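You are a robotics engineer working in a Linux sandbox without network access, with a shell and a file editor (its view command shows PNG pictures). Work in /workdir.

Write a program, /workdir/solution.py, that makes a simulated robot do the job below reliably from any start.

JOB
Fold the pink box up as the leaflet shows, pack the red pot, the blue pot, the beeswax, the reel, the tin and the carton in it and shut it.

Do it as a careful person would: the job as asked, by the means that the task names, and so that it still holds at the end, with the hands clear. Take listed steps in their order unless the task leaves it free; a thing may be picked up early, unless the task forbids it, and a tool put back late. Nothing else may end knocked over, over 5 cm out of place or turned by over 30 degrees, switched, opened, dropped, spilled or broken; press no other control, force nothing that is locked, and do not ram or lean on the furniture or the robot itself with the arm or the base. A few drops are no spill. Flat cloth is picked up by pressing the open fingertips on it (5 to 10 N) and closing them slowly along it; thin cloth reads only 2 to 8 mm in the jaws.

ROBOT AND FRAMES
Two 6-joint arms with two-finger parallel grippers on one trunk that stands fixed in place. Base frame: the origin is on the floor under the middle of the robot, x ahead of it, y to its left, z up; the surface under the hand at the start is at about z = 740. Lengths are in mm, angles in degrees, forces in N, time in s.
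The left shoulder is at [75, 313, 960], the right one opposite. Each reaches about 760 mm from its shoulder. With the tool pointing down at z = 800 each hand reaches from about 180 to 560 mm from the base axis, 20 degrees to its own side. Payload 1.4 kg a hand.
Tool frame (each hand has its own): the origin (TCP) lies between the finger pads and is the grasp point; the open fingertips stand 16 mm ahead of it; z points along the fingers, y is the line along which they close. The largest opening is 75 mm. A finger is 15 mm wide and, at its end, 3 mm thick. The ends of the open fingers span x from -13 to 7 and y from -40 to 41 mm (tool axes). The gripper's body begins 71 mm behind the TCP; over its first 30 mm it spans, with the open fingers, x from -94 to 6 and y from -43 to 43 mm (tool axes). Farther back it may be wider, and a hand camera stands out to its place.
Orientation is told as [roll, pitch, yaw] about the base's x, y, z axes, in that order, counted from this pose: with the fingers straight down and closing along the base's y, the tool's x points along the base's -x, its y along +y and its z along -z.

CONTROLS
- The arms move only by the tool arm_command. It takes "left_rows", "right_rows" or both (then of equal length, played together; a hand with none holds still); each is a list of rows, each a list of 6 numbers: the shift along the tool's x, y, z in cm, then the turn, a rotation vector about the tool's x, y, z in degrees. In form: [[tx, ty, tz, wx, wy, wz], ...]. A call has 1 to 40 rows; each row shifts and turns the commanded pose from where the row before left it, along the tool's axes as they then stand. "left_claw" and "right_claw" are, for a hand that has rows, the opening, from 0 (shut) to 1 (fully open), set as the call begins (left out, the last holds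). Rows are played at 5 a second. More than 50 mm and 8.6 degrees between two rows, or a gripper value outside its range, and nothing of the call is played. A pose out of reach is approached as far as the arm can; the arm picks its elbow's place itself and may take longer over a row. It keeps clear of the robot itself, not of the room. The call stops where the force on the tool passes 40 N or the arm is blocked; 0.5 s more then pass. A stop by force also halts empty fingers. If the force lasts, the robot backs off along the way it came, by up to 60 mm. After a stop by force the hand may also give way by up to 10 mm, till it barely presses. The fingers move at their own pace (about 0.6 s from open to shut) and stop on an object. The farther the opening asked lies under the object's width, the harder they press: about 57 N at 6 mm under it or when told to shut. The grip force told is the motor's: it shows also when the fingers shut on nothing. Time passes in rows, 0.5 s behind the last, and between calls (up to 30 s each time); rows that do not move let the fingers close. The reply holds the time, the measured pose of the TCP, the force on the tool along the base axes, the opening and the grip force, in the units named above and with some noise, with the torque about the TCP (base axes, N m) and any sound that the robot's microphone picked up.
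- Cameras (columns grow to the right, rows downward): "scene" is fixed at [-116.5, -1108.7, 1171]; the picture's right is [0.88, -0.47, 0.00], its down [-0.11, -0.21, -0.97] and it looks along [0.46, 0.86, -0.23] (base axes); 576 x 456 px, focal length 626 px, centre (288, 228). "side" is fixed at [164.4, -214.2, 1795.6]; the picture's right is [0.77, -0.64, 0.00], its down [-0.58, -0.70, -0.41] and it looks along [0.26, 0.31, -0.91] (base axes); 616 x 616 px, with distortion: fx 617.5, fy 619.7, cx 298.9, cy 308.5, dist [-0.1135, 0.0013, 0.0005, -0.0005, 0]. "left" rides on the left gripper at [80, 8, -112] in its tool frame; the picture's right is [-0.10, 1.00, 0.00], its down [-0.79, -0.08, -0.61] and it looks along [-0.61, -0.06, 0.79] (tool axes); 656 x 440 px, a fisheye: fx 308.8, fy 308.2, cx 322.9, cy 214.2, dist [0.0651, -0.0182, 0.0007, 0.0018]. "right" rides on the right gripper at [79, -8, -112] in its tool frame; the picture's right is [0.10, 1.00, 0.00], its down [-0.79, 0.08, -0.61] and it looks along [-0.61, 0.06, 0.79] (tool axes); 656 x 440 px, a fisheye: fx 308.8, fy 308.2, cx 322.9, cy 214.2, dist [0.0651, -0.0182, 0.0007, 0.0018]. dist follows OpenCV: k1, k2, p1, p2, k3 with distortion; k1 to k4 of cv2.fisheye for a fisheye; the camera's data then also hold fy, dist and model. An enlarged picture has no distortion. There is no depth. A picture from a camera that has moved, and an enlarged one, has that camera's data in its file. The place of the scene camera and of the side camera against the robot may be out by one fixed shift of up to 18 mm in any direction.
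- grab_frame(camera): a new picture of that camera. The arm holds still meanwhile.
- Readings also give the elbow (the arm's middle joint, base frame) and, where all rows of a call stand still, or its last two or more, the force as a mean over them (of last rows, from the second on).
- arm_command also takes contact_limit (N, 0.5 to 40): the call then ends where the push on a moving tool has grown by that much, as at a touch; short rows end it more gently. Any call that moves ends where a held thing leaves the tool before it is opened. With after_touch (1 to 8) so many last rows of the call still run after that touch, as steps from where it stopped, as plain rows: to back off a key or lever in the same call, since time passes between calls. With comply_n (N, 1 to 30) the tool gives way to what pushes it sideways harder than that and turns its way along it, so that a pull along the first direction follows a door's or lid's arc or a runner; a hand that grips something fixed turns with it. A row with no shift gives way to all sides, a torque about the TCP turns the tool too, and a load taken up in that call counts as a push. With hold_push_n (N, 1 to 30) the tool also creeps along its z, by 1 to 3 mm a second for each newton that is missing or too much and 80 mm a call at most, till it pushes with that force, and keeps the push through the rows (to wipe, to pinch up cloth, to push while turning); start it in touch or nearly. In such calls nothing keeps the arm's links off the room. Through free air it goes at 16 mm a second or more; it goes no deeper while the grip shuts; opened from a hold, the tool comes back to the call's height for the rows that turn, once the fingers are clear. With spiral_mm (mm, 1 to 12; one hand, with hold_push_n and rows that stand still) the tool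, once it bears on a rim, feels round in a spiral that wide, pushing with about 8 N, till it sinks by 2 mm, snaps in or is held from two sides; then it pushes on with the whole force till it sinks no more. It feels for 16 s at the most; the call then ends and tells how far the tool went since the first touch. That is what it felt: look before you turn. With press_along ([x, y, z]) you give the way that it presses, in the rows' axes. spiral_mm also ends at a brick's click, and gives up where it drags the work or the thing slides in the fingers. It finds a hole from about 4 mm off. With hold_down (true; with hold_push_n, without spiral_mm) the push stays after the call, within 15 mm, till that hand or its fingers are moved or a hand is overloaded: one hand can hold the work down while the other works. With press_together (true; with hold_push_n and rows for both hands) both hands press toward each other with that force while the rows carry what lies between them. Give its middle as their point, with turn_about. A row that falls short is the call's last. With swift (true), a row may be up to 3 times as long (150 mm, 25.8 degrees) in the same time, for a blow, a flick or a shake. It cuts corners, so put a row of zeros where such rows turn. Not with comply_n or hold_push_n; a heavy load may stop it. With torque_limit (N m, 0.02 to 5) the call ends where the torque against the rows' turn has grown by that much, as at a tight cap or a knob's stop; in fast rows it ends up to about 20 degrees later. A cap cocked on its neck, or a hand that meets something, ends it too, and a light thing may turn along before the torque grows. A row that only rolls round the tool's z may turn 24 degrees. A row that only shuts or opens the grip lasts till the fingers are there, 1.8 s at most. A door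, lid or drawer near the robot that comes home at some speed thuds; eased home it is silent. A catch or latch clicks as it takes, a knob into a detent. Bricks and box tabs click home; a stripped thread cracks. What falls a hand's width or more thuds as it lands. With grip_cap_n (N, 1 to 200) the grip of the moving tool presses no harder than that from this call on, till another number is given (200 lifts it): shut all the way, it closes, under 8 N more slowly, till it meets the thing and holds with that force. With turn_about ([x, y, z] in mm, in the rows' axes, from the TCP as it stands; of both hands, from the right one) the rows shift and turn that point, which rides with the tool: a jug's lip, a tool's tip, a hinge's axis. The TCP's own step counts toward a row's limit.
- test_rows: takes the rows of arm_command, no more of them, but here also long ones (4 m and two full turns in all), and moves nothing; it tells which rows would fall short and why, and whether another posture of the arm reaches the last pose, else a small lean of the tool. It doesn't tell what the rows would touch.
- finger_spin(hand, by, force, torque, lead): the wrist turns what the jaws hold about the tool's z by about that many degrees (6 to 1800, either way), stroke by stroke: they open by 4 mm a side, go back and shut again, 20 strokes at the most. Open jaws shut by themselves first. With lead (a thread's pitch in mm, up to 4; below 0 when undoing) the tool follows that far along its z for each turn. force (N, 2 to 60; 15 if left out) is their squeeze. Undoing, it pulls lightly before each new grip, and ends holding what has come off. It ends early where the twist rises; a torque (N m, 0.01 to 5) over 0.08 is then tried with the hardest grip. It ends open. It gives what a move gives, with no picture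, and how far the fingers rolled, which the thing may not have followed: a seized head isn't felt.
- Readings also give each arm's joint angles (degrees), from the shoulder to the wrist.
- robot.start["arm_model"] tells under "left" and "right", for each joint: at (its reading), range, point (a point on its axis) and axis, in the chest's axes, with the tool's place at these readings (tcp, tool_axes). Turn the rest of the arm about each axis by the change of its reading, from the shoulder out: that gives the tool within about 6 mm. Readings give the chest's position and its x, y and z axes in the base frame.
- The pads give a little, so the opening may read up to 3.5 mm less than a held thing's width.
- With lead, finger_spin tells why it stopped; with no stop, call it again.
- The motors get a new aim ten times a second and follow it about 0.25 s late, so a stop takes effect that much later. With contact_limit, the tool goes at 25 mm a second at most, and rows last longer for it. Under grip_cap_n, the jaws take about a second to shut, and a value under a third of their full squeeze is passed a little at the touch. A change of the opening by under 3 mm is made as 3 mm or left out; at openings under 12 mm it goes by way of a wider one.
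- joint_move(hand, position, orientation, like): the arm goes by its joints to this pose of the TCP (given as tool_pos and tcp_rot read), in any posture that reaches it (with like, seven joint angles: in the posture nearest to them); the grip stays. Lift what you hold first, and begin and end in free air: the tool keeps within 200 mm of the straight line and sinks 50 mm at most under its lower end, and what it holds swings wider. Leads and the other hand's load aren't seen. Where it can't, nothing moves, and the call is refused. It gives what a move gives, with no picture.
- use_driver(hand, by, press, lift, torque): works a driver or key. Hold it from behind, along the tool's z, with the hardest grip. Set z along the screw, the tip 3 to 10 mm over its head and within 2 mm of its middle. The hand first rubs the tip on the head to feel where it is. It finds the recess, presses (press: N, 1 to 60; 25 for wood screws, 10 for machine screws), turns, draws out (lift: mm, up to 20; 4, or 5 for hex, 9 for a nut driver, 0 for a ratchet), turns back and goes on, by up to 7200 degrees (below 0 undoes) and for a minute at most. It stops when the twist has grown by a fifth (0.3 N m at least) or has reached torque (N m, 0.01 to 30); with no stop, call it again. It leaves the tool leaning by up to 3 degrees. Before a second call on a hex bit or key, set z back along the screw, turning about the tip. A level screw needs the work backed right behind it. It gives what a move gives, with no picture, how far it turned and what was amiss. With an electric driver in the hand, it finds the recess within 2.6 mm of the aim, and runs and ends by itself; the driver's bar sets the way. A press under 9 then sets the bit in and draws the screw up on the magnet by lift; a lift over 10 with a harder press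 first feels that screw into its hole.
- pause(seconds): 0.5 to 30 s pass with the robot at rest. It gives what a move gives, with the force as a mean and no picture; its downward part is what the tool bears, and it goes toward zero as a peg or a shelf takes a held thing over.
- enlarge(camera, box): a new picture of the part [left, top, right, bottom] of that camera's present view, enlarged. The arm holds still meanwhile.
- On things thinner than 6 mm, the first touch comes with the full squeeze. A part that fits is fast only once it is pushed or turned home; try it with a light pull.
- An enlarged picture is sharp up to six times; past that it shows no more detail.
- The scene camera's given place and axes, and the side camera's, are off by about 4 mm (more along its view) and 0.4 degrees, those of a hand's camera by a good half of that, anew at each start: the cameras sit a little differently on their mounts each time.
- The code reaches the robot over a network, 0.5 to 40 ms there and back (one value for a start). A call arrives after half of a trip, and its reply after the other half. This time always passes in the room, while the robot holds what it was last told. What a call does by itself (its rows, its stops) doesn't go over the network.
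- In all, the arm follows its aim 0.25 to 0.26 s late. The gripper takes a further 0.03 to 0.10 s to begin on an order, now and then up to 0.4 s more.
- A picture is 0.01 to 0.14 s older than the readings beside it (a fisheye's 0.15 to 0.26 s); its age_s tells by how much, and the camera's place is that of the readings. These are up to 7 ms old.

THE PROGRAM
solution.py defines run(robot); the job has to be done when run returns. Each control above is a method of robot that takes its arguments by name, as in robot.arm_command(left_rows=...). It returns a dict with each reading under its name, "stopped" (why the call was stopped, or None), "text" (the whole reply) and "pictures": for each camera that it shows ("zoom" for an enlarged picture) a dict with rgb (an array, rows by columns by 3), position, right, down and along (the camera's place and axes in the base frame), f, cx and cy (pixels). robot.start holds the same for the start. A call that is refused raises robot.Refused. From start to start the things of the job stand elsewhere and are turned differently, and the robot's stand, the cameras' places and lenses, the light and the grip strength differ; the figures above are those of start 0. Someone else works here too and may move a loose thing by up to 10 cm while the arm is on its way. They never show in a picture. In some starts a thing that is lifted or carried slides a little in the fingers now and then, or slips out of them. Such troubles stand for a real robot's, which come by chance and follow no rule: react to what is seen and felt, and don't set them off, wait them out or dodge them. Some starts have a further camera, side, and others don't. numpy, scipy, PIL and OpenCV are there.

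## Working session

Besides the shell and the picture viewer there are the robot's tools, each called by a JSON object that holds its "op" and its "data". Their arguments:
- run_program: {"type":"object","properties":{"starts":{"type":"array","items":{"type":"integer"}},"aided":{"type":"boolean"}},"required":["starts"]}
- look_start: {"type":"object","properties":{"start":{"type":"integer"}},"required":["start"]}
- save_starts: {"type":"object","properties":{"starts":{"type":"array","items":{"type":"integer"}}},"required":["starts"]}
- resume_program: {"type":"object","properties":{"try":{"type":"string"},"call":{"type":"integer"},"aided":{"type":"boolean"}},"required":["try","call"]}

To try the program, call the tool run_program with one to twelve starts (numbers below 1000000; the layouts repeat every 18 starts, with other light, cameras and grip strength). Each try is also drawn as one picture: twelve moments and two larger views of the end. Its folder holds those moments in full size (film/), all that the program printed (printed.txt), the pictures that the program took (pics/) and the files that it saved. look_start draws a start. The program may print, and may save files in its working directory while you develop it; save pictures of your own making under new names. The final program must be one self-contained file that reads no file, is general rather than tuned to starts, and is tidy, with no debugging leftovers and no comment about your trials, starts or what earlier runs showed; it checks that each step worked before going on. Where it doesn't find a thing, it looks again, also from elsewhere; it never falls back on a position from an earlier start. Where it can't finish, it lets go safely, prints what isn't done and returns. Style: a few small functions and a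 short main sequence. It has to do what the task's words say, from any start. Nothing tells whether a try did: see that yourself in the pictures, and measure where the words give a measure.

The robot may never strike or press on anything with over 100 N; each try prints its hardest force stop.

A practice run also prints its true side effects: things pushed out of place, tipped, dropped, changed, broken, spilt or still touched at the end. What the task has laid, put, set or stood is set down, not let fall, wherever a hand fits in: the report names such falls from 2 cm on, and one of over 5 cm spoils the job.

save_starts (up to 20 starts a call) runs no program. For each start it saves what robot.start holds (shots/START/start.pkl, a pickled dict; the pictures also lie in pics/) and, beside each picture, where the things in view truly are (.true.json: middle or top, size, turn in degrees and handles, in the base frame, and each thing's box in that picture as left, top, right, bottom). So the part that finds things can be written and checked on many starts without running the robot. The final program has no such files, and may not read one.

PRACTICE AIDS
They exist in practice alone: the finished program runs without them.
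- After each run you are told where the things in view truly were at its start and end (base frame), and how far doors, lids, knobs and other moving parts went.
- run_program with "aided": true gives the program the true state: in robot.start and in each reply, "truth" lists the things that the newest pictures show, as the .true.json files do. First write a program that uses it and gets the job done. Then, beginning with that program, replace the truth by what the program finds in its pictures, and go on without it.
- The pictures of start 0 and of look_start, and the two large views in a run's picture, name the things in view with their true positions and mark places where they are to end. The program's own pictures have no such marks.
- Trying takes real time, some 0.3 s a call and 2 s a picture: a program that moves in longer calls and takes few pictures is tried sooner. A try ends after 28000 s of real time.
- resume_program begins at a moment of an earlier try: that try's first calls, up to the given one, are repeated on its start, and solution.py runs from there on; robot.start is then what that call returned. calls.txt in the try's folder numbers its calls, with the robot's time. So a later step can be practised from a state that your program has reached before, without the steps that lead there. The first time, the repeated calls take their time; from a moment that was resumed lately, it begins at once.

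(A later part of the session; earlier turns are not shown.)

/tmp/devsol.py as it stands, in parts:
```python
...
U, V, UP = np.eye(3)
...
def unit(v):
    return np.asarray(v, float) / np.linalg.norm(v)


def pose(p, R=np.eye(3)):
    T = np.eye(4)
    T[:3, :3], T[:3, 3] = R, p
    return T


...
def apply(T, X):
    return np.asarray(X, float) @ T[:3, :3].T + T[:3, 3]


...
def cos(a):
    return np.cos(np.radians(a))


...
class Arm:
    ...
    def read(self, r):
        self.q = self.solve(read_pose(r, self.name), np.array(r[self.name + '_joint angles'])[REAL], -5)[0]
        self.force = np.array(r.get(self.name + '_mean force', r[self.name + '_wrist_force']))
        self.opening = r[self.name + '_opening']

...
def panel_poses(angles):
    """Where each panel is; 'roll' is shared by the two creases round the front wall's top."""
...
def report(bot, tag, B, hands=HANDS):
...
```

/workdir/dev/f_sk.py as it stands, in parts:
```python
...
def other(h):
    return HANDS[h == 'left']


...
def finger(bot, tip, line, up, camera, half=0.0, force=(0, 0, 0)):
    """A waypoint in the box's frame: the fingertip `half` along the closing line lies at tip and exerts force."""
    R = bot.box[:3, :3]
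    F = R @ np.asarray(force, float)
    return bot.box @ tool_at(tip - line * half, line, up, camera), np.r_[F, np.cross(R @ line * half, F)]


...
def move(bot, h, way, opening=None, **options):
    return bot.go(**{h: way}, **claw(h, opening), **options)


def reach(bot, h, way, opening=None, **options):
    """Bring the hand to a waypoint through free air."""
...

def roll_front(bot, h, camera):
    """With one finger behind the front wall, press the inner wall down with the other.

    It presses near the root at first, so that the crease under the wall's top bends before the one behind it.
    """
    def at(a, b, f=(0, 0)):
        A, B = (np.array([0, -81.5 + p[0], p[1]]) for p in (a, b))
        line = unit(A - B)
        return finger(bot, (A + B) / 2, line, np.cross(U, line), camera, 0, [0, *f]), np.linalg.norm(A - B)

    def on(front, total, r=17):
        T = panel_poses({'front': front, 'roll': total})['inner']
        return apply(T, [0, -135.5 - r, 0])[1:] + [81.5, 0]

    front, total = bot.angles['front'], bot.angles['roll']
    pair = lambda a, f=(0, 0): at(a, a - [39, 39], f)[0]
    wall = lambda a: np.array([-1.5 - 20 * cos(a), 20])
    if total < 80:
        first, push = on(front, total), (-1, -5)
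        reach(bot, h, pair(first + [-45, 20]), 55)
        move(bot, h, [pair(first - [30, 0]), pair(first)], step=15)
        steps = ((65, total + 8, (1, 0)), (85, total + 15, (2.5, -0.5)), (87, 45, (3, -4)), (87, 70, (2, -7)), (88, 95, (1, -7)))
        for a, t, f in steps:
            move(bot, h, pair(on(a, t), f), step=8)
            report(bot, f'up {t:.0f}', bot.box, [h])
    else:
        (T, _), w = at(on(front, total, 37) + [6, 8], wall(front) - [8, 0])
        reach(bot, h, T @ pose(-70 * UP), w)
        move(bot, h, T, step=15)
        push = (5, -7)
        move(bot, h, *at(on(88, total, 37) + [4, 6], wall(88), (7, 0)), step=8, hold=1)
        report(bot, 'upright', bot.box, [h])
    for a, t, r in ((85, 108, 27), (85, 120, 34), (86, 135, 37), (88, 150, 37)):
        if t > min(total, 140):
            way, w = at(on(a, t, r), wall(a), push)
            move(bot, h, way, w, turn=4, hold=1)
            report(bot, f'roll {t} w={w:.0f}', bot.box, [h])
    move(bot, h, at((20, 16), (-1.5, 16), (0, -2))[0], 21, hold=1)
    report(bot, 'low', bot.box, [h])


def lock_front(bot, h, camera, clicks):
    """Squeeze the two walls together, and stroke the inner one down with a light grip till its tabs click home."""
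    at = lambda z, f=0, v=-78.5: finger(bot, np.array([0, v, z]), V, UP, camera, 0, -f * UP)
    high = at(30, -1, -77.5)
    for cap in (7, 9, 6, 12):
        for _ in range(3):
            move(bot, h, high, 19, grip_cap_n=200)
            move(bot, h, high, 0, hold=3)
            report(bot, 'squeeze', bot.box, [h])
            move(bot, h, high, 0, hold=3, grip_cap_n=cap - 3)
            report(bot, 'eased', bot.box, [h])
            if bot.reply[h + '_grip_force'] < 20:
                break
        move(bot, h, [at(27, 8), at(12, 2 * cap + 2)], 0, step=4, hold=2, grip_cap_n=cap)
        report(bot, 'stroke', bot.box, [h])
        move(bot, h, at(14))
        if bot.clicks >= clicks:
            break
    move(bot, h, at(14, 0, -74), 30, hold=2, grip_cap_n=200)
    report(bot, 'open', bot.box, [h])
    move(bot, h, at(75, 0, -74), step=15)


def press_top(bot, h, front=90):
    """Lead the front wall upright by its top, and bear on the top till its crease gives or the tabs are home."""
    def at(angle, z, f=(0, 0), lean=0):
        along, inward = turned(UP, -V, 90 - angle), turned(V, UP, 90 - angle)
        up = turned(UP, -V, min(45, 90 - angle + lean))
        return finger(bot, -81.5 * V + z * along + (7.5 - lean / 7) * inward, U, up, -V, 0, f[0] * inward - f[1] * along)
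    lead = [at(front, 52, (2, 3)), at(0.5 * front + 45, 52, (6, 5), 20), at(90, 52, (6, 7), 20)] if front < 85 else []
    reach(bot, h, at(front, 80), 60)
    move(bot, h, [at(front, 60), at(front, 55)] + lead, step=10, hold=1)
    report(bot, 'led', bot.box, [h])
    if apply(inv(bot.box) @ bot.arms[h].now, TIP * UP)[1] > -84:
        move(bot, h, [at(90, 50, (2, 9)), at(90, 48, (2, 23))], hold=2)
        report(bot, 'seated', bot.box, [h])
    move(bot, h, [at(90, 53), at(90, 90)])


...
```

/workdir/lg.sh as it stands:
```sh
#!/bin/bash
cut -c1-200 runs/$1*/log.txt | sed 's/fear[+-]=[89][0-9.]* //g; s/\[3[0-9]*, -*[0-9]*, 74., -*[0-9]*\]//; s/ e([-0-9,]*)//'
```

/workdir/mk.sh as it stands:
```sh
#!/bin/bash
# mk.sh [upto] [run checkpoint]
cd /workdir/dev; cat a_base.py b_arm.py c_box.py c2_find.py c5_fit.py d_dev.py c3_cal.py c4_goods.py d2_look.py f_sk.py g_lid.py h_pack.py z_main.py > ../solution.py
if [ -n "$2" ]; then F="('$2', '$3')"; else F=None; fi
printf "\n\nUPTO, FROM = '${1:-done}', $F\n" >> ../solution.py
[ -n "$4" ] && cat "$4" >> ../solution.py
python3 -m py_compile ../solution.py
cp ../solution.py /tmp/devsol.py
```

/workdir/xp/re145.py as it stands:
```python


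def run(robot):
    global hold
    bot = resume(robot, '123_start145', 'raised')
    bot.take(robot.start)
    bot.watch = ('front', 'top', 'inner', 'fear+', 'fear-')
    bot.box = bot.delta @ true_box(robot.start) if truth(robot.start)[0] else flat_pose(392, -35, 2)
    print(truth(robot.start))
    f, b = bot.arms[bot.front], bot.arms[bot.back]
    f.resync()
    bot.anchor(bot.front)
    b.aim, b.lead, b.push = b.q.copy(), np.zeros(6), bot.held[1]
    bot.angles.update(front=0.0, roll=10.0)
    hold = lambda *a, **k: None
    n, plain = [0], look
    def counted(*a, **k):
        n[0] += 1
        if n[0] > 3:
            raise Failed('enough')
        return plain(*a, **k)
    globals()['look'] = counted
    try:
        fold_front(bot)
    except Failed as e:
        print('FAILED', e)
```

```bash
cd /workdir; sed -n '/CHECKPOINT bears/,/CHECKPOINT tray/p' runs/136_start153/log.txt | cut -c1-200 | sed 's/fear[+-]=[89][0-9.]* //g; s/\[3[0-9]*, -*[0-9]*, 74., -*[0-9]*\]//; s/ e([-0-9,]*)//' | grep -v -E '^(eased|squeeze)'; for d in runs/136_start1{45,46,53,60} runs/118_start* ; do [ -f $d/log.txt ] && echo $d $(sed -n '/CHECKPOINT tray/,$p' $d/log.txt | grep -o -E '^[a-z]+ .*top=[0-9.]+' | sed -E 's/^([a-z]+) .*top=/\1:/' | tr '\n' ' '); done; cat runs/1[0-3]*/log.txt | grep 'out of reach' | sed -E 's/[0-9]+(\.[0-9]+)?/N/g; s/.*as far as the arm can//' | sort | uniq -c
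```

```text
CHECKPOINT bears 285 t=572
hold l (-19,36,0) d(-3,1,-3) F(0,-0,-22) o0.0 g45 |  bear+=91.6 bear-=91.4 side+=85.9 side-=86.3
   look 48 t=585 wrong=0.013 (380,-39,-2) (388,-35,741,0,0) front=0.0/0 roll=1.8/1
landed r (-3,-159,1) d(-2,-2,1) F(1,-2,-10) o70.6 g0 |  
closed r (-3,-158,0) d(-3,-7,0) F(1,3,-11) o59.2 g2 |  
pry r (-3,-157,-1) d(-3,-6,-2) F(-0,1,-18) o53.0 g12 |  
rolled 10 r (-3,-156,5) d(-3,-8,-2) F(1,0,-20) o52.6 g9 |  inner=7.7 top=8.0
rolled 19 r (-3,-154,9) d(-3,-7,-2) F(2,1,-19) o50.8 g8 |  inner=13.2 top=13.5
rolled 29 r (-3,-152,13) d(-3,-8,-2) F(0,1,-20) o46.4 g11 |  inner=26.8 top=10.5
   look 49 t=608 wrong=0.012 (379,-37,-2) (388,-35,741,0,0) front=-0.1/0 roll=8.8/9
edge r (1,-160,30) d(1,-13,0) F(-2,9,-6) o74.8 g0 |  inner=10.2 top=-0.8
front r (-4,-142,52) d(-4,-0,-2) F(-1,1,2) o75.0 g0 |  front=8.8 inner=16.0 top=5.0
front r (-0,-124,58) d(-0,-7,-5) F(-2,4,1) o75.0 g1 |  front=16.0 inner=19.8 top=8.0
front r (1,-94,60) d(1,-6,-4) F(-2,4,2) o75.0 g0 |  front=40.8 inner=11.4 top=3.0
front r (0,-68,65) d(0,-3,-1) F(-0,4,0) o75.0 g0 |  front=72.3 top=1.1
front rest r (-2,-177,85) d(-1,3,-1) F(3,-2,-1) o75.0 g0 |  front=33.0
   look 50 t=627 wrong=0.016 (380,-38,-1) (388,-35,741,0,0) front=32.5/33 roll=10.9/12
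CHECKPOINT raised 314 t=627
up 19 r (-1,-128,44) d(-1,-1,-4) F(-3,2,2) o55.0 g0 |  front=67.7
up 26 r (-2,-99,50) d(-2,0,-2) F(-3,2,1) o55.0 g0 |  front=90.6 top=3.9
up 45 r (-3,-98,44) d(-3,-6,-5) F(1,4,-6) o55.0 g0 |  inner=17.5 top=9.3
up 70 r (-4,-91,39) d(-4,-6,-4) F(0,7,-9) o55.2 g1 |  fear+=105.0 fear-=109.7 inner=23.1 top=30.0
up 95 r (-4,-87,32) d(-3,-6,-3) F(-1,3,-9) o55.2 g1 |  top=61.7
roll 108 w=42 r (-3,-79,36) d(-3,-9,2) F(0,7,-8) o41.4 g1 |  fear-=106.2 top=69.7
roll 120 w=41 r (-2,-81,40) d(-2,-14,11) F(2,8,-11) o41.1 g0 |  
roll 135 w=35 r (-2,-79,44) d(-2,-12,19) F(3,7,-19) o35.2 g0 |  top=73.3
roll 150 w=27 r (-1,-76,46) d(-1,-5,26) F(3,3,-19) o27.1 g0 |  side-=89.7 top=78.2
low r (-1,-73,44) d(-1,-0,28) F(2,4,-17) o20.9 g0 |  fear+=102.5 fear-=103.0 side-=91.6 top=85.4
stroke r (-3,-80,41) d(-3,-2,29) F(0,0,-33) o0.0 g45 |  top=93.9
stroke r (-1,-81,40) d(-1,-2,28) F(-0,0,-38) o0.0 g46 |  inner=5.4 top=96.2
stroke r (-0,-80,41) d(-0,-1,29) F(2,2,-33) o0.0 g45 |  top=97.0
   stop: stopped in row 18 (right hand): the force on the tool passed its limit []
stroke r (2,-80,50) d(0,-1,-0) F(1,1,-6) o0.0 g0 |  front=73.7 inner=15.2 top=90.5
open r (2,-87,47) d(2,-12,33) F(2,6,-23) o29.7 g0 |  inner=19.8
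   anchor right 12.4 1.4 True
   look 51 t=726 wrong=0.031 (377,-37,-2) (386,-34,741,-1,0) front=57.9/54 roll=64.8/70
CHECKPOINT raised 377 t=726
up 73 r (-2,-107,46) d(-1,1,2) F(-2,1,0) o54.8 g0 |  front=63.2 inner=11.7 top=58.6
up 80 r (-1,-82,44) d(-1,4,3) F(1,1,-2) o54.8 g0 |  front=80.8 top=63.8
up 45 r (-3,-89,44) d(-3,2,-5) F(-0,-0,0) o55.0 g0 |  front=73.2 top=69.2
up 70 r (-4,-88,31) d(-3,-3,-12) F(-2,1,-4) o55.0 g1 |  front=68.9 inner=17.6 top=90.7
up 95 r (-4,-87,29) d(-4,-5,-6) F(-1,3,-8) o55.0 g1 |  front=70.6 inner=19.9
roll 108 w=42 r (-4,-76,32) d(-4,-6,-2) F(-1,0,-4) o42.2 g2 |  fear+=105.2 fear-=104.6 front=78.2 side-=91.9
roll 120 w=41 r (-4,-77,36) d(-4,-10,6) F(-0,4,-8) o42.2 g1 |  
roll 135 w=35 r (-4,-75,40) d(-4,-7,16) F(2,5,-16) o35.2 g0 |  
roll 150 w=27 r (-3,-73,42) d(-3,-3,22) F(2,3,-18) o29.9 g14 |  front=83.3 inner=57.7 top=59.2
low r (-3,-71,42) d(-3,1,26) F(1,3,-17) o23.5 g17 |  front=89.2 inner=98.7 top=23.1
stroke r (-5,-77,33) d(-5,2,21) F(1,0,-30) o18.5 g8 |  front=90.8 inner=101.7 top=36.0
   stop: stopped in row 11 (right hand): the held thing left the tool; the comm []
stroke r (-2,-81,1) d(-2,-3,-11) F(-0,-2,-19) o9.0 g12 |  inner=107.9 top=72.2
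stroke r (0,-80,3) d(0,-2,-9) F(-1,-1,-14) o9.2 g8 |  inner=105.0 top=75.3
stroke r (1,-82,-2) d(1,-3,-14) F(-1,-1,-25) o9.0 g12 |  inner=100.6 top=79.8 heard: click, click
open r (1,-78,9) d(2,-4,-5) F(2,2,-0) o30.1 g0 |  
led r (-0,-75,53) d(-0,-1,-2) F(-1,-0,0) o60.1 g0 |  
seated r (-4,-74,46) d(-4,0,-2) F(-1,-1,-27) o60.1 g0 |  inner=91.9 top=88.7
   look 52 t=816 wrong=0.028 (377,-38,-1) (386,-34,741,-1,0) front=89.3/89 roll=180.2/179
   anchor left 4.4 2.1 True
CHECKPOINT tray 424 t=828
runs/136_start145
runs/136_start146 clamp:86.3
runs/136_start153 took:85.0 clamp:82.6
runs/136_start160
runs/118_start105
     51 ', "row N (row N: the arm would meet the robot's body; short by N mm and N degrees)")]
     10 ', 'row N (row N: the arm would meet the other arm; short by N mm and N degrees)')]
```

```bash
cd /workdir; for d in runs/136_start*; do echo $(basename $d) $(grep -E '^   look.*roll=' $d/log.txt | head -2 | tail -1 | sed -E 's/.*wrong=[0-9.]+//'); grep -E '^(up|roll 1[02])' $d/log.txt | head -7 | sed -E 's/ e\([-0-9,]*\)//; s/\[[-0-9, ]*\]//; s/ o[0-9.]+ g[0-9]+//; s/ [lr] \([-0-9,]*\)//; s/w=[0-9]+//; s/  +/ /g' | tr '\n' ';'; echo; done | cut -c1-700
```

```text
136_start145 (376,-40,-4) (374,-37,741,-4,0) front=-0.7/-0 roll=8.9/9
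up 22 d(-1,-1,-2) F(-2,1,2) | front=68.4;up 29 d(-1,2,1) F(-2,3,1) | front=90.6 top=5.4;up 45 d(-1,-5,-4) F(-0,6,-5) | inner=14.2 top=12.0;up 70 d(-1,-7,-2) F(0,6,-9) | fear+=102.4 fear-=106.3 inner=18.3 top=25.2;up 95 d(-1,-4,-2) F(-1,3,-8) | top=65.1;roll 108 d(-0,-3,2) F(-1,3,-8) | fear-=103.0 top=74.0;roll 120 d(-1,-8,10) F(1,5,-10) | inner=19.0;
136_start146 (380,-34,0) (379,-39,741,0,0) front=-1.1/-0 roll=9.3/8
up 24 d(-2,-2,-5) F(-3,1,2) | front=66.8;up 31 d(-3,0,-1) F(-2,3,0) | front=90.6 top=8.7;up 45 d(-2,-4,-3) F(-0,5,-4) | inner=14.3 top=15.3;up 70 d(-2,-5,-2) F(0,4,-11) | fear+=94.8 fear-=94.4 inner=19.0 top=33.9;up 95 d(-3,-4,-2) F(0,3,-9) | top=69.0;roll 108 d(-2,-7,0) F(-1,3,-7) | top=80.8;roll 120 d(-1,-6,0) F(-0,2,-5) | fear+=93.7 fear-=93.7 inner=21.8 side-=90.1 top=94.6;
136_start151 (378,-37,-3) (389,-37,741,-2,0) front=0.0/0 roll=10.9/11
up 22 d(-1,-2,-1) F(-2,2,1) | front=68.6;up 29 d(-1,1,3) F(-3,2,1) | front=90.5 inner=14.0 top=3.4;up 45 d(-2,-3,-0) F(-1,4,-6) | inner=21.3 top=9.8;up 70 d(-2,-3,-1) F(-1,4,-9) | inner=27.8 top=25.3;up 95 d(-2,-2,-0) F(-0,1,-7) | fear+=93.8 top=53.0;roll 108 d(-2,-7,-0) F(0,3,-7) | fear+=97.0 top=73.3;roll 120 d(-1,-7,1) F(1,-0,-4) | fear+=93.8 top=89.7;
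136_start152 (386,-34,0) (380,-35,741,0,0) front=-2.0/0 roll=13.3/11
up 25 d(-2,-0,-3) F(-3,3,3) | front=69.8;up 32 d(-3,1,-0) F(-2,3,-0) | front=90.6 inner=16.5 top=5.6;up 45 d(-2,-1,-0) F(0,5,-4) | inner=23.4 top=11.5;up 70 d(-2,-0,-2) F(2,3,-9) | fear-=93.7 inner=28.3 top=34.1;up 95 d(-2,-0,-4) F(-1,2,-6) | fear+=95.6 top=66.0;roll 108 d(-1,-3,-3) F(2,2,-4) | top=78.9;roll 120 d(-0,-3,-3) F(2,1,-4) | fear-=93.3 side-=89.6 top=91.6;
136_start153 (379,-37,-2) (388,-35,741,0,0) front=-0.1/0 roll=8.8/9
up 19 d(-1,-1,-4) F(-3,2,2) | front=67.7;up 26 d(-2,0,-2) F(-3,2,1) | front=90.6 top=3.9;up 45 d(-3,-6,-5) F(1,4,-6) | inner=17.5 top=9.3;up 70 d(-4,-6,-4) F(0,7,-9) | fear+=105.0 fear-=109.7 inner=23.1 top=30.0;up 95 d(-3,-6,-3) F(-1,3,-9) | top=61.7;roll 108 d(-3,-9,2) F(0,7,-8) | fear-=106.2 top=69.7;roll 120 d(-2,-14,11) F(2,8,-11) | ;
136_start154 (392,-41,1) (394,-43,741,2,0) front=0.1/-0 roll=7.7/8
up 18 d(-2,-3,-5) F(-2,2,2) | front=65.1;up 25 d(-2,0,-2) F(-2,3,-0) | front=89.9;up 45 d(-1,-6,-4) F(0,4,-2) | inner=14.1 top=8.4;up 70 d(-3,-7,-3) F(-0,7,-9) | fear+=102.3 fear-=104.0 inner=19.9 top=25.8;up 95 d(-3,-4,-4) F(-3,5,-8) | top=68.0;roll 108 d(-2,-7,1) F(-2,4,-6) | fear-=102.2 top=73.4;roll 120 d(-2,-12,9) F(1,6,-10) | ;
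136_start155 (373,-39,-2) (381,-38,741,-2,0) front=-1.9/0 roll=14.0/11
up 25 d(-5,1,-0) F(-3,1,2) | front=71.6;up 32 d(-4,3,2) F(-3,3,2) | front=90.6 inner=17.4 top=5.8;up 45 d(-5,1,1) F(1,2,-6) | inner=24.7 top=11.4;up 70 d(-5,3,-2) F(-0,1,-8) | inner=29.9 top=34.5;up 95 d(-5,3,-3) F(-1,1,-6) | fear+=93.7 fear-=93.7 top=60.0;roll 108 d(-5,-3,-3) F(1,3,-5) | fear+=95.4 fear-=95.4 top=75.2;roll 120 d(-4,-3,1) F(1,1,-3) | top=82.8;
136_start156 (372,-44,-3) (375,-49,741,-3,0) front=-0.3/0 roll=5.8/6
up 28 d(1,-2,-3) F(-3,1,2) | front=68.3;up 35 d(1,1,-1) F(-2,2,0) | front=90.6 inner=21.2 top=4.5;up 45 d(1,-1,-1) F(1,3,-5) | inner=28.5 top=8.8;up 70 d(0,-1,-1) F(-1,4,-9) | inner=38.8 top=22.1;up 95 d(0,-1,-2) F(-2,3,-7) | top=52.2;roll 108 d(-0,-2,-3) F(0,2,-4) | fear+=95.2 fear-=95.2 inner=36.1 top=71.7;roll 120 d(0,-3,-2) F(0,0,-2) | inner=40.2 top=80.2;
136_start157 (398,-43,4) (387,-45,741,4,0) front=-0.3/-0 roll=9.7/10
up 20 d(-2,-1,-2) F(-2,2,2) | front=67.4;up 27 d(-2,2,0) F(-1,2,1) | front=90.6 top=3.8;up 45 d(-2,-3,-2) F(-1,6,-4) | inner=17.0 top=10.3;up 70 d(-3,-2,-1) F(-1,5,-8) | fear+=95.8 fear-=97.2 inner=22.5 top=28.8;up 95 d(-3,-2,-1) F(-0,3,-8) | top=58.5;roll 108 d(-2,-7,2) F(-1,2,-5) | fear-=95.4 top=72.8;roll 120 d(-1,-6,7) F(0,3,-6) | inner=26.3 top=75.8;
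136_start158 (393,-35,1) (390,-39,741,1,0) front=-0.3/0 roll=8.5/9
up 20 d(-1,-0,-2) F(-3,2,2) | front=68.8;up 27 d(-2,2,1) F(-2,4,1) | front=90.6 top=4.4;up 45 d(-0,-2,0) F(2,4,-4) | inner=19.1 top=11.2;up 70 d(-1,-0,-2) F(2,3,-10) | inner=23.8 top=37.2;up 95 d(-0,0,-2) F(-1,3,-6) | fear+=93.8 fear-=93.0 top=65.1;roll 108 d(-0,-6,-2) F(-0,2,-5) | fear-=94.9 top=81.5;roll 120 d(1,-5,0) F(0,1,-4) | top=91.4;
136_start159 (387,-34,-0) (396,-34,741,-1,0) front=-1.1/0 roll=9.8/9
up 22 d(0,-1,-1) F(-3,2,2) | front=68.5;up 29 d(-2,2,1) F(-1,2,-0) | front=90.6 inner=13.1 top=4.6;up 45 d(-2,-4,-3) F(1,5,-5) | inner=17.9 top=10.3;up 70 d(-2,-5,-2) F(-1,4,-10) | fear+=97.9 fear-=98.7 inner=22.7 top=27.6;up 95 d(-2,-2,-3) F(-1,3,-7) | top=67.9;roll 108 d(-2,-6,0) F(-2,4,-7) | top=75.3;roll 120 d(-0,-6,7) F(1,4,-8) | inner=25.6;
136_start160 (380,32,179) (392,34,741,179,0) front=-0.2/0 roll=9.6/10
up 21 d(1,-2,-5) F(1,1,1) | front=65.9;up 28 d(2,1,-1) F(2,2,0) | front=90.6 top=3.5;up 45 d(2,-5,-4) F(-1,5,-4) | inner=16.9 top=8.8;up 70 d(3,-7,-2) F(1,5,-9) | fear+=104.9 fear-=101.8 inner=23.1 top=19.8;up 95 d(4,-5,-1) F(-1,4,-8) | fear+=106.9 top=54.0;roll 108 d(3,-10,3) F(-0,6,-8) | fear+=102.9 fear-=99.8 top=66.7;roll 120 d(3,-14,11) F(-2,6,-12) | ;
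```

```bash
cd /workdir; python3 - <<'E'
p='dev/f_sk.py'; s=open(p).read()
a=s.index('def roll_front('); b=s.index('def lock_front(')
s=s[:a]+'''def roll_front(bot, h, camera):
    """With one finger behind the front wall, press the inner wall down with the other."""
    def at(a, b, f=(0, 0)):
        A, B = (np.array([0, -81.5 + p[0], p[1]]) for p in (a, b))
        line = unit(A - B)
        return finger(bot, (A + B) / 2, line, np.cross(U, line), camera, 0, [0, *f]), np.linalg.norm(A - B)

    def on(front, total, r=35):
        T = panel_poses({'front': front, 'roll': total})['inner']
        return apply(T, [0, -135.5 - r, 0])[1:] + [81.5, 0]

    front, total = bot.angles['front'], bot.angles['roll']
    pair = lambda a, f=(0, 0): at(a, a - [39, 39], f)[0]
    wall = lambda a: np.array([-1.5 - 20 * cos(a), 20])
    limp = total > 45  # creases that were bent before don't keep the front wall upright
    if total < 80:
        first = on(front, total)
        reach(bot, h, pair(first + [-45, 20]), 55)
        move(bot, h, [pair(first - [30, 0]), pair(first)], step=15)
        steps = ((65, total + 8, (0.5, 0)), (83, total + 18, (1.5, -0.5)), (83, 45, (1, -2)), (80, 70, (0, -4)))
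        move(bot, h, [pair(on(a, t), f) for a, t, f in steps if t > total + 5 and (t < 80 or not limp)], step=8)
        report(bot, 'up', bot.box, [h])
    else:
        (T, _), w = at(on(front, total, 37) + [6, 8], wall(front) - [8, 0])
        reach(bot, h, T @ pose(-70 * UP), w)
        move(bot, h, T, step=15)
    if limp:
        move(bot, h, *at(on(88, max(total, 90), 37) + [4, 6], wall(88), (7, 0)), step=8, hold=1)
        report(bot, 'upright', bot.box, [h])
    for a, t in ((82, 90), (82, 105), (84, 120), (86, 135), (88, 150)):
        if t > min(total, 140):
            way, w = at(on(a, t, 37), wall(a), (6, -6) if limp else (-1.5, -5))
            move(bot, h, way, w, turn=4, hold=1)
            report(bot, f'roll {t} w={w:.0f}', bot.box, [h])
    move(bot, h, at((20, 16), (-1.5, 16), (0, -2))[0], 21, hold=1)
    report(bot, 'low', bot.box, [h])


'''+s[b:]
s=s.replace("move(bot, h, [pair(on(a, t), f) for a, t, f in steps if t > total + 5 and (t < 80 or not limp)], step=8)","move(bot, h, [pair(on(a, t), f) for a, t, f in steps[:2 if limp else 4]], step=8)")
s=s.replace("z * along + (7.5 - lean / 7) * inward, U, up","z * along + (6.5 - lean / 14) * inward, U, up")
s=s.replace("move(bot, h, [at(90, 50, (2, 9)), at(90, 48, (2, 23))], hold=2)","move(bot, h, [at(90, z, (2 * bool(lead), f)) for z, f in ((50, 9), (48, 23))], hold=2)")
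open(p,'w').write(s)
E
sed "s/123_start145/136_start153/" xp/re145.py > xp/re153.py; ./mk.sh done 123_start145 raised /workdir/xp/re153.py; sed -n 375,379p runs/136_start153/calls.txt; cat dev/off.py
```

```text
375 725.3 s joint_move
376 726.4 s pause
377 726.4 s grab_frame
378 730.6 s arm_command
379 731.9 s arm_command
import pickle, json, sys, glob, builtins, os
os.chdir('/tmp')
exec(open('/tmp/devsol.py').read())
print = builtins.print
def start(n): return pickle.load(open(f'/workdir/shots/{n}/start.pkl','rb'))
def things(n):
    out={}
    for f in glob.glob(f'/workdir/shots/{n}/pics/*.true.json'):
        d=json.load(open(f))
        for t in (d if isinstance(d,list) else d.get('things',d)): out.setdefault(t['name'],t)
    return out
def kept(run,tag=''):
    return [dict(pickle.load(open(f,'rb')),file=f) for f in sorted(glob.glob(f'/workdir/runs/{run}/k[0-9]*{tag}.pkl'))]
def offbot(s):
    class R: start=s
    return Bot(R)
def hand_points(w=0):
    P=[]
    for s in (1,-1):
        for x,t,z in ((5.5,1.7,16),(-5.5,1.7,16),(6,5,0),(-15,5,0),(6,6.5,-10),(-26,6.5,-10),(6,15,-34),(-48,15,-34),(6,24,-52),(-94,10,-55)):
            P.append((x,s*(w/2+t),z))
        P+=[(x,s*43,z) for x in (8,-94,-45) for z in (-71,-88)]
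    P+=[(-44+29*np.cos(a),29*np.sin(a),z) for a in np.arange(8)*np.pi/4 for z in (-110,-150,-195)]
    P+=[(88+a,b,-118+c) for a in (-16,16) for b in (-22,22) for c in (-16,16)]
    return np.array(P,float)
def body(arm,q,w=0):
    """points with radii"""
    T,p,x=arm.chain(q)
    H=apply(T,hand_points(w))
    S=[(p[2]+t*(p[3]-p[2]),32) for t in np.linspace(0,1,7)]+[(p[4],35),(p[3],38)]
    return np.vstack([np.c_[H,np.zeros(len(H))],[[*a,r] for a,r in S]])
def plate_gap(S):
    d=np.c_[S[:,0]-170, np.abs(S[:,1])-425, np.maximum(S[:,2]-885,0*S[:,2]-1e3)]
    out=np.linalg.norm(np.maximum(d,0),axis=1)+np.minimum(d.max(1),0)
    return (out-S[:,3]).min()
def load(run,name):
    n, start, arms, state, things = pickle.load(open(f'/workdir/runs/{run}/ck_{name}.pkl', 'rb'))
    bot = offbot(start); bot.__dict__.update(state); bot.goods=goods(); bot.last={}
    for g,t in zip(bot.goods,things): g.spot,g.yaw=t['spot'],t['yaw']
    for h in HANDS: bot.arms[h].__dict__.update({k:v for k,v in arms[h].items() if k!='lo'})
    return bot
```

{"op": "resume_program", "data": {"try": "136_start153", "call": 377, "aided": true}}

```text
start 153: the program ran to its end; ended at 803 s after 37 calls; force stops 1, the hardest at 42 N; side effects: none; picture: runs/137_start153/film.png
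truly, at the start (base frame, mm): pink box middle [319.0, -103.0, 741.0], turned -27.0 degrees; red pot middle [523.0, 231.0, 751.0], turned -126.0 degrees; pink box inside top [319.0, -102.0, 743.0], turned -27.0 degrees; blue pot middle [585.0, 121.0, 751.0], turned 155.0 degrees; beeswax middle [546.0, -232.0, 749.0], turned -90.0 degrees; reel middle [559.0, -3.0, 750.0], turned 125.0 degrees; tin middle [618.0, -243.0, 749.0], turned -37.0 degrees; carton middle [573.0, -173.0, 750.0], turned 151.0 degrees; pink box left lid wing middle [332.0, 124.0, 741.0], turned to 0.0 degrees (shut 90.0, open 0.0); pink box left back ear middle [276.0, 36.0, 741.0], turned to 0.0 degrees (shut 90.0, open 0.0); pink box lid middle [411.0, 81.0, 741.0], turned to 0.0 degrees (shut 90.0, open 0.0); pink box back wall middle [366.0, -9.0, 741.0], turned to -0.0 degrees (shut 90.0, open 0.0); pink box lid flap middle [455.0, 167.0, 741.0], turned to 0.0 degrees (shut 90.0, open 0.0); pink box front wall middle [271.0, -198.0, 741.0], turned to -0.0 degrees (shut 90.0, open 0.0); pink box wall top middle [259.0, -222.0, 741.0], turned to -0.0 degrees (shut 90.0, open 0.0); pink box inner wall middle [247.0, -246.0, 741.0], turned to 0.0 degrees (shut 90.0, open 0.0)
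truly, at the end (base frame, mm): pink box middle [385.0, -33.0, 741.0], turned 0.0 degrees; red pot middle [561.0, 205.0, 751.0], turned -129.0 degrees; pink box inside top [385.0, -31.0, 743.0], turned 0.0 degrees; blue pot middle [585.0, 121.0, 751.0], turned 155.0 degrees; beeswax middle [546.0, -232.0, 749.0], turned -90.0 degrees; reel middle [572.0, -94.0, 750.0], turned 117.0 degrees; tin middle [618.0, -243.0, 749.0], turned -37.0 degrees; carton middle [573.0, -173.0, 750.0], turned 151.0 degrees; pink box lid flap middle [387.0, 269.0, 742.0], turned to 0.2 degrees (shut 90.0, open 0.0); teal peg bar middle [336.0, -578.0, 753.0], turned -87.0 degrees; pink peg bar middle [386.0, -582.0, 753.0], turned 88.0 degrees; purple t-shirt middle [347.0, 619.0, 765.0], its own corners (two of the hem, then the upper outer ends) [[280.0, 617.0, 742.0], [346.0, 594.0, 767.0], [324.0, 699.0, 741.0], [326.0, 541.0, 741.0]], the middle of its top edge [417.0, 691.0, 741.0], 20% lying open; pink box left lid wing middle [296.0, 177.0, 742.0], turned to 0.2 degrees (shut 90.0, open 0.0); pink peg bar middle [436.0, -578.0, 753.0], turned -89.0 degrees; pink box lid middle [386.0, 173.0, 742.0], turned to -0.0 degrees (shut 90.0, open 0.0); yellow peg bar middle [486.0, -582.0, 753.0], turned -87.0 degrees
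truly, parts that move: pink box left lid wing turns from 90 (shut) to 0 (open) degrees: 0 at the start, 0 to 0.4 on the way, 0.2 at the end; pink box left back ear turns from 90 (shut) to 0 (open) degrees: 0 at the start, -71.1 to 172.1 on the way, 91.1 at the end; pink box lid turns from 90 (shut) to 0 (open) degrees: 0 at the start, -0.3 to 0.3 on the way, -0 at the end; pink box back wall turns from 90 (shut) to 0 (open) degrees: -0 at the start, -0.5 to 0.7 on the way, 0 at the end; pink box lid flap turns from 90 (shut) to 0 (open) degrees: 0 at the start, 0 to 0.3 on the way, 0.2 at the end; pink box front wall turns from 90 (shut) to 0 (open) degrees: -0 at the start, -0.3 to 91.4 on the way, 89.4 at the end; pink box wall top turns from 90 (shut) to 0 (open) degrees: -0 at the start, -1 to 97.3 on the way, 90.2 at the end; pink box inner wall turns from 90 (shut) to 0 (open) degrees: 0 at the start, 0 to 110.1 on the way, 88.9 at the end
```

```bash
cd /workdir; ./lg.sh 137 | grep -v -E '^(eased|squeeze)'
```

```text
((386.0, -34.0, 741.0, -1.0, 0), {'inner': 11.9, 'bear-': 91.2, 'top': 58.6, 'back': 0.1, 'side-': 89.6, 'bear+': 91.0, 'front': 54.0, 'fear-': 91.4})
   look 1 t=729 wrong=0.030 (376,-38,-2) (386,-34,741,-1,0) front=56.6/52 roll=64.6/69
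CHECKPOINT raised 381 t=729
up r (-1,-69,45) d(-1,1,0) F(1,1,-4) o55.0 g0 |  front=79.2 inner=13.0 top=69.9
upright r (-1,-57,45) d(-1,4,4) F(2,7,-3) o63.1 g2 |  front=90.6 inner=11.8 top=59.2
roll 90 w=55 r (-4,-63,30) d(-4,4,-10) F(-0,0,-2) o55.2 g0 |  front=88.5 inner=15.0 top=79.4
roll 105 w=49 r (-5,-62,27) d(-5,5,-8) F(-0,2,1) o49.5 g1 |  front=87.3 inner=18.1 top=90.8
roll 120 w=42 r (-5,-62,24) d(-5,4,-5) F(-2,1,0) o41.6 g4 |  front=88.3 inner=24.9 top=96.9
   stop: stopped in row 2 (right hand): the held thing left the tool; the comma []
roll 135 w=35 r (-5,-63,19) d(-5,4,-5) F(2,6,-6) o33.2 g2 |  front=88.3 inner=41.8 top=97.3
   stop: stopped in row 2 (right hand): the held thing left the tool; the comma []
roll 150 w=27 r (-4,-66,15) d(-4,5,-6) F(3,7,-4) o27.5 g4 |  front=89.4 inner=55.0 top=96.8
low r (-4,-70,14) d(-4,2,-2) F(1,2,-3) o22.4 g13 |  front=89.2 inner=61.7 top=96.6
stroke r (-3,-80,1) d(-3,-1,-11) F(-0,-2,-14) o9.2 g7 |  front=89.5 inner=96.9 top=83.5 heard: click, click
open r (-2,-76,9) d(-2,-2,-5) F(2,1,0) o30.4 g0 |  front=89.4 inner=95.9 top=83.2
led r (-2,-77,54) d(-2,-2,-1) F(-1,0,-1) o60.3 g0 |  front=89.4 inner=95.9 top=83.2
seated r (-5,-80,45) d(-5,-4,-3) F(2,-1,-28) o60.3 g0 |  front=89.4 inner=88.9 top=90.2
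   look 2 t=790 wrong=0.029 (376,-38,-1) (386,-34,741,0,0) front=89.4/89 roll=183.8/179
   anchor left 4.6 1.5 True
```

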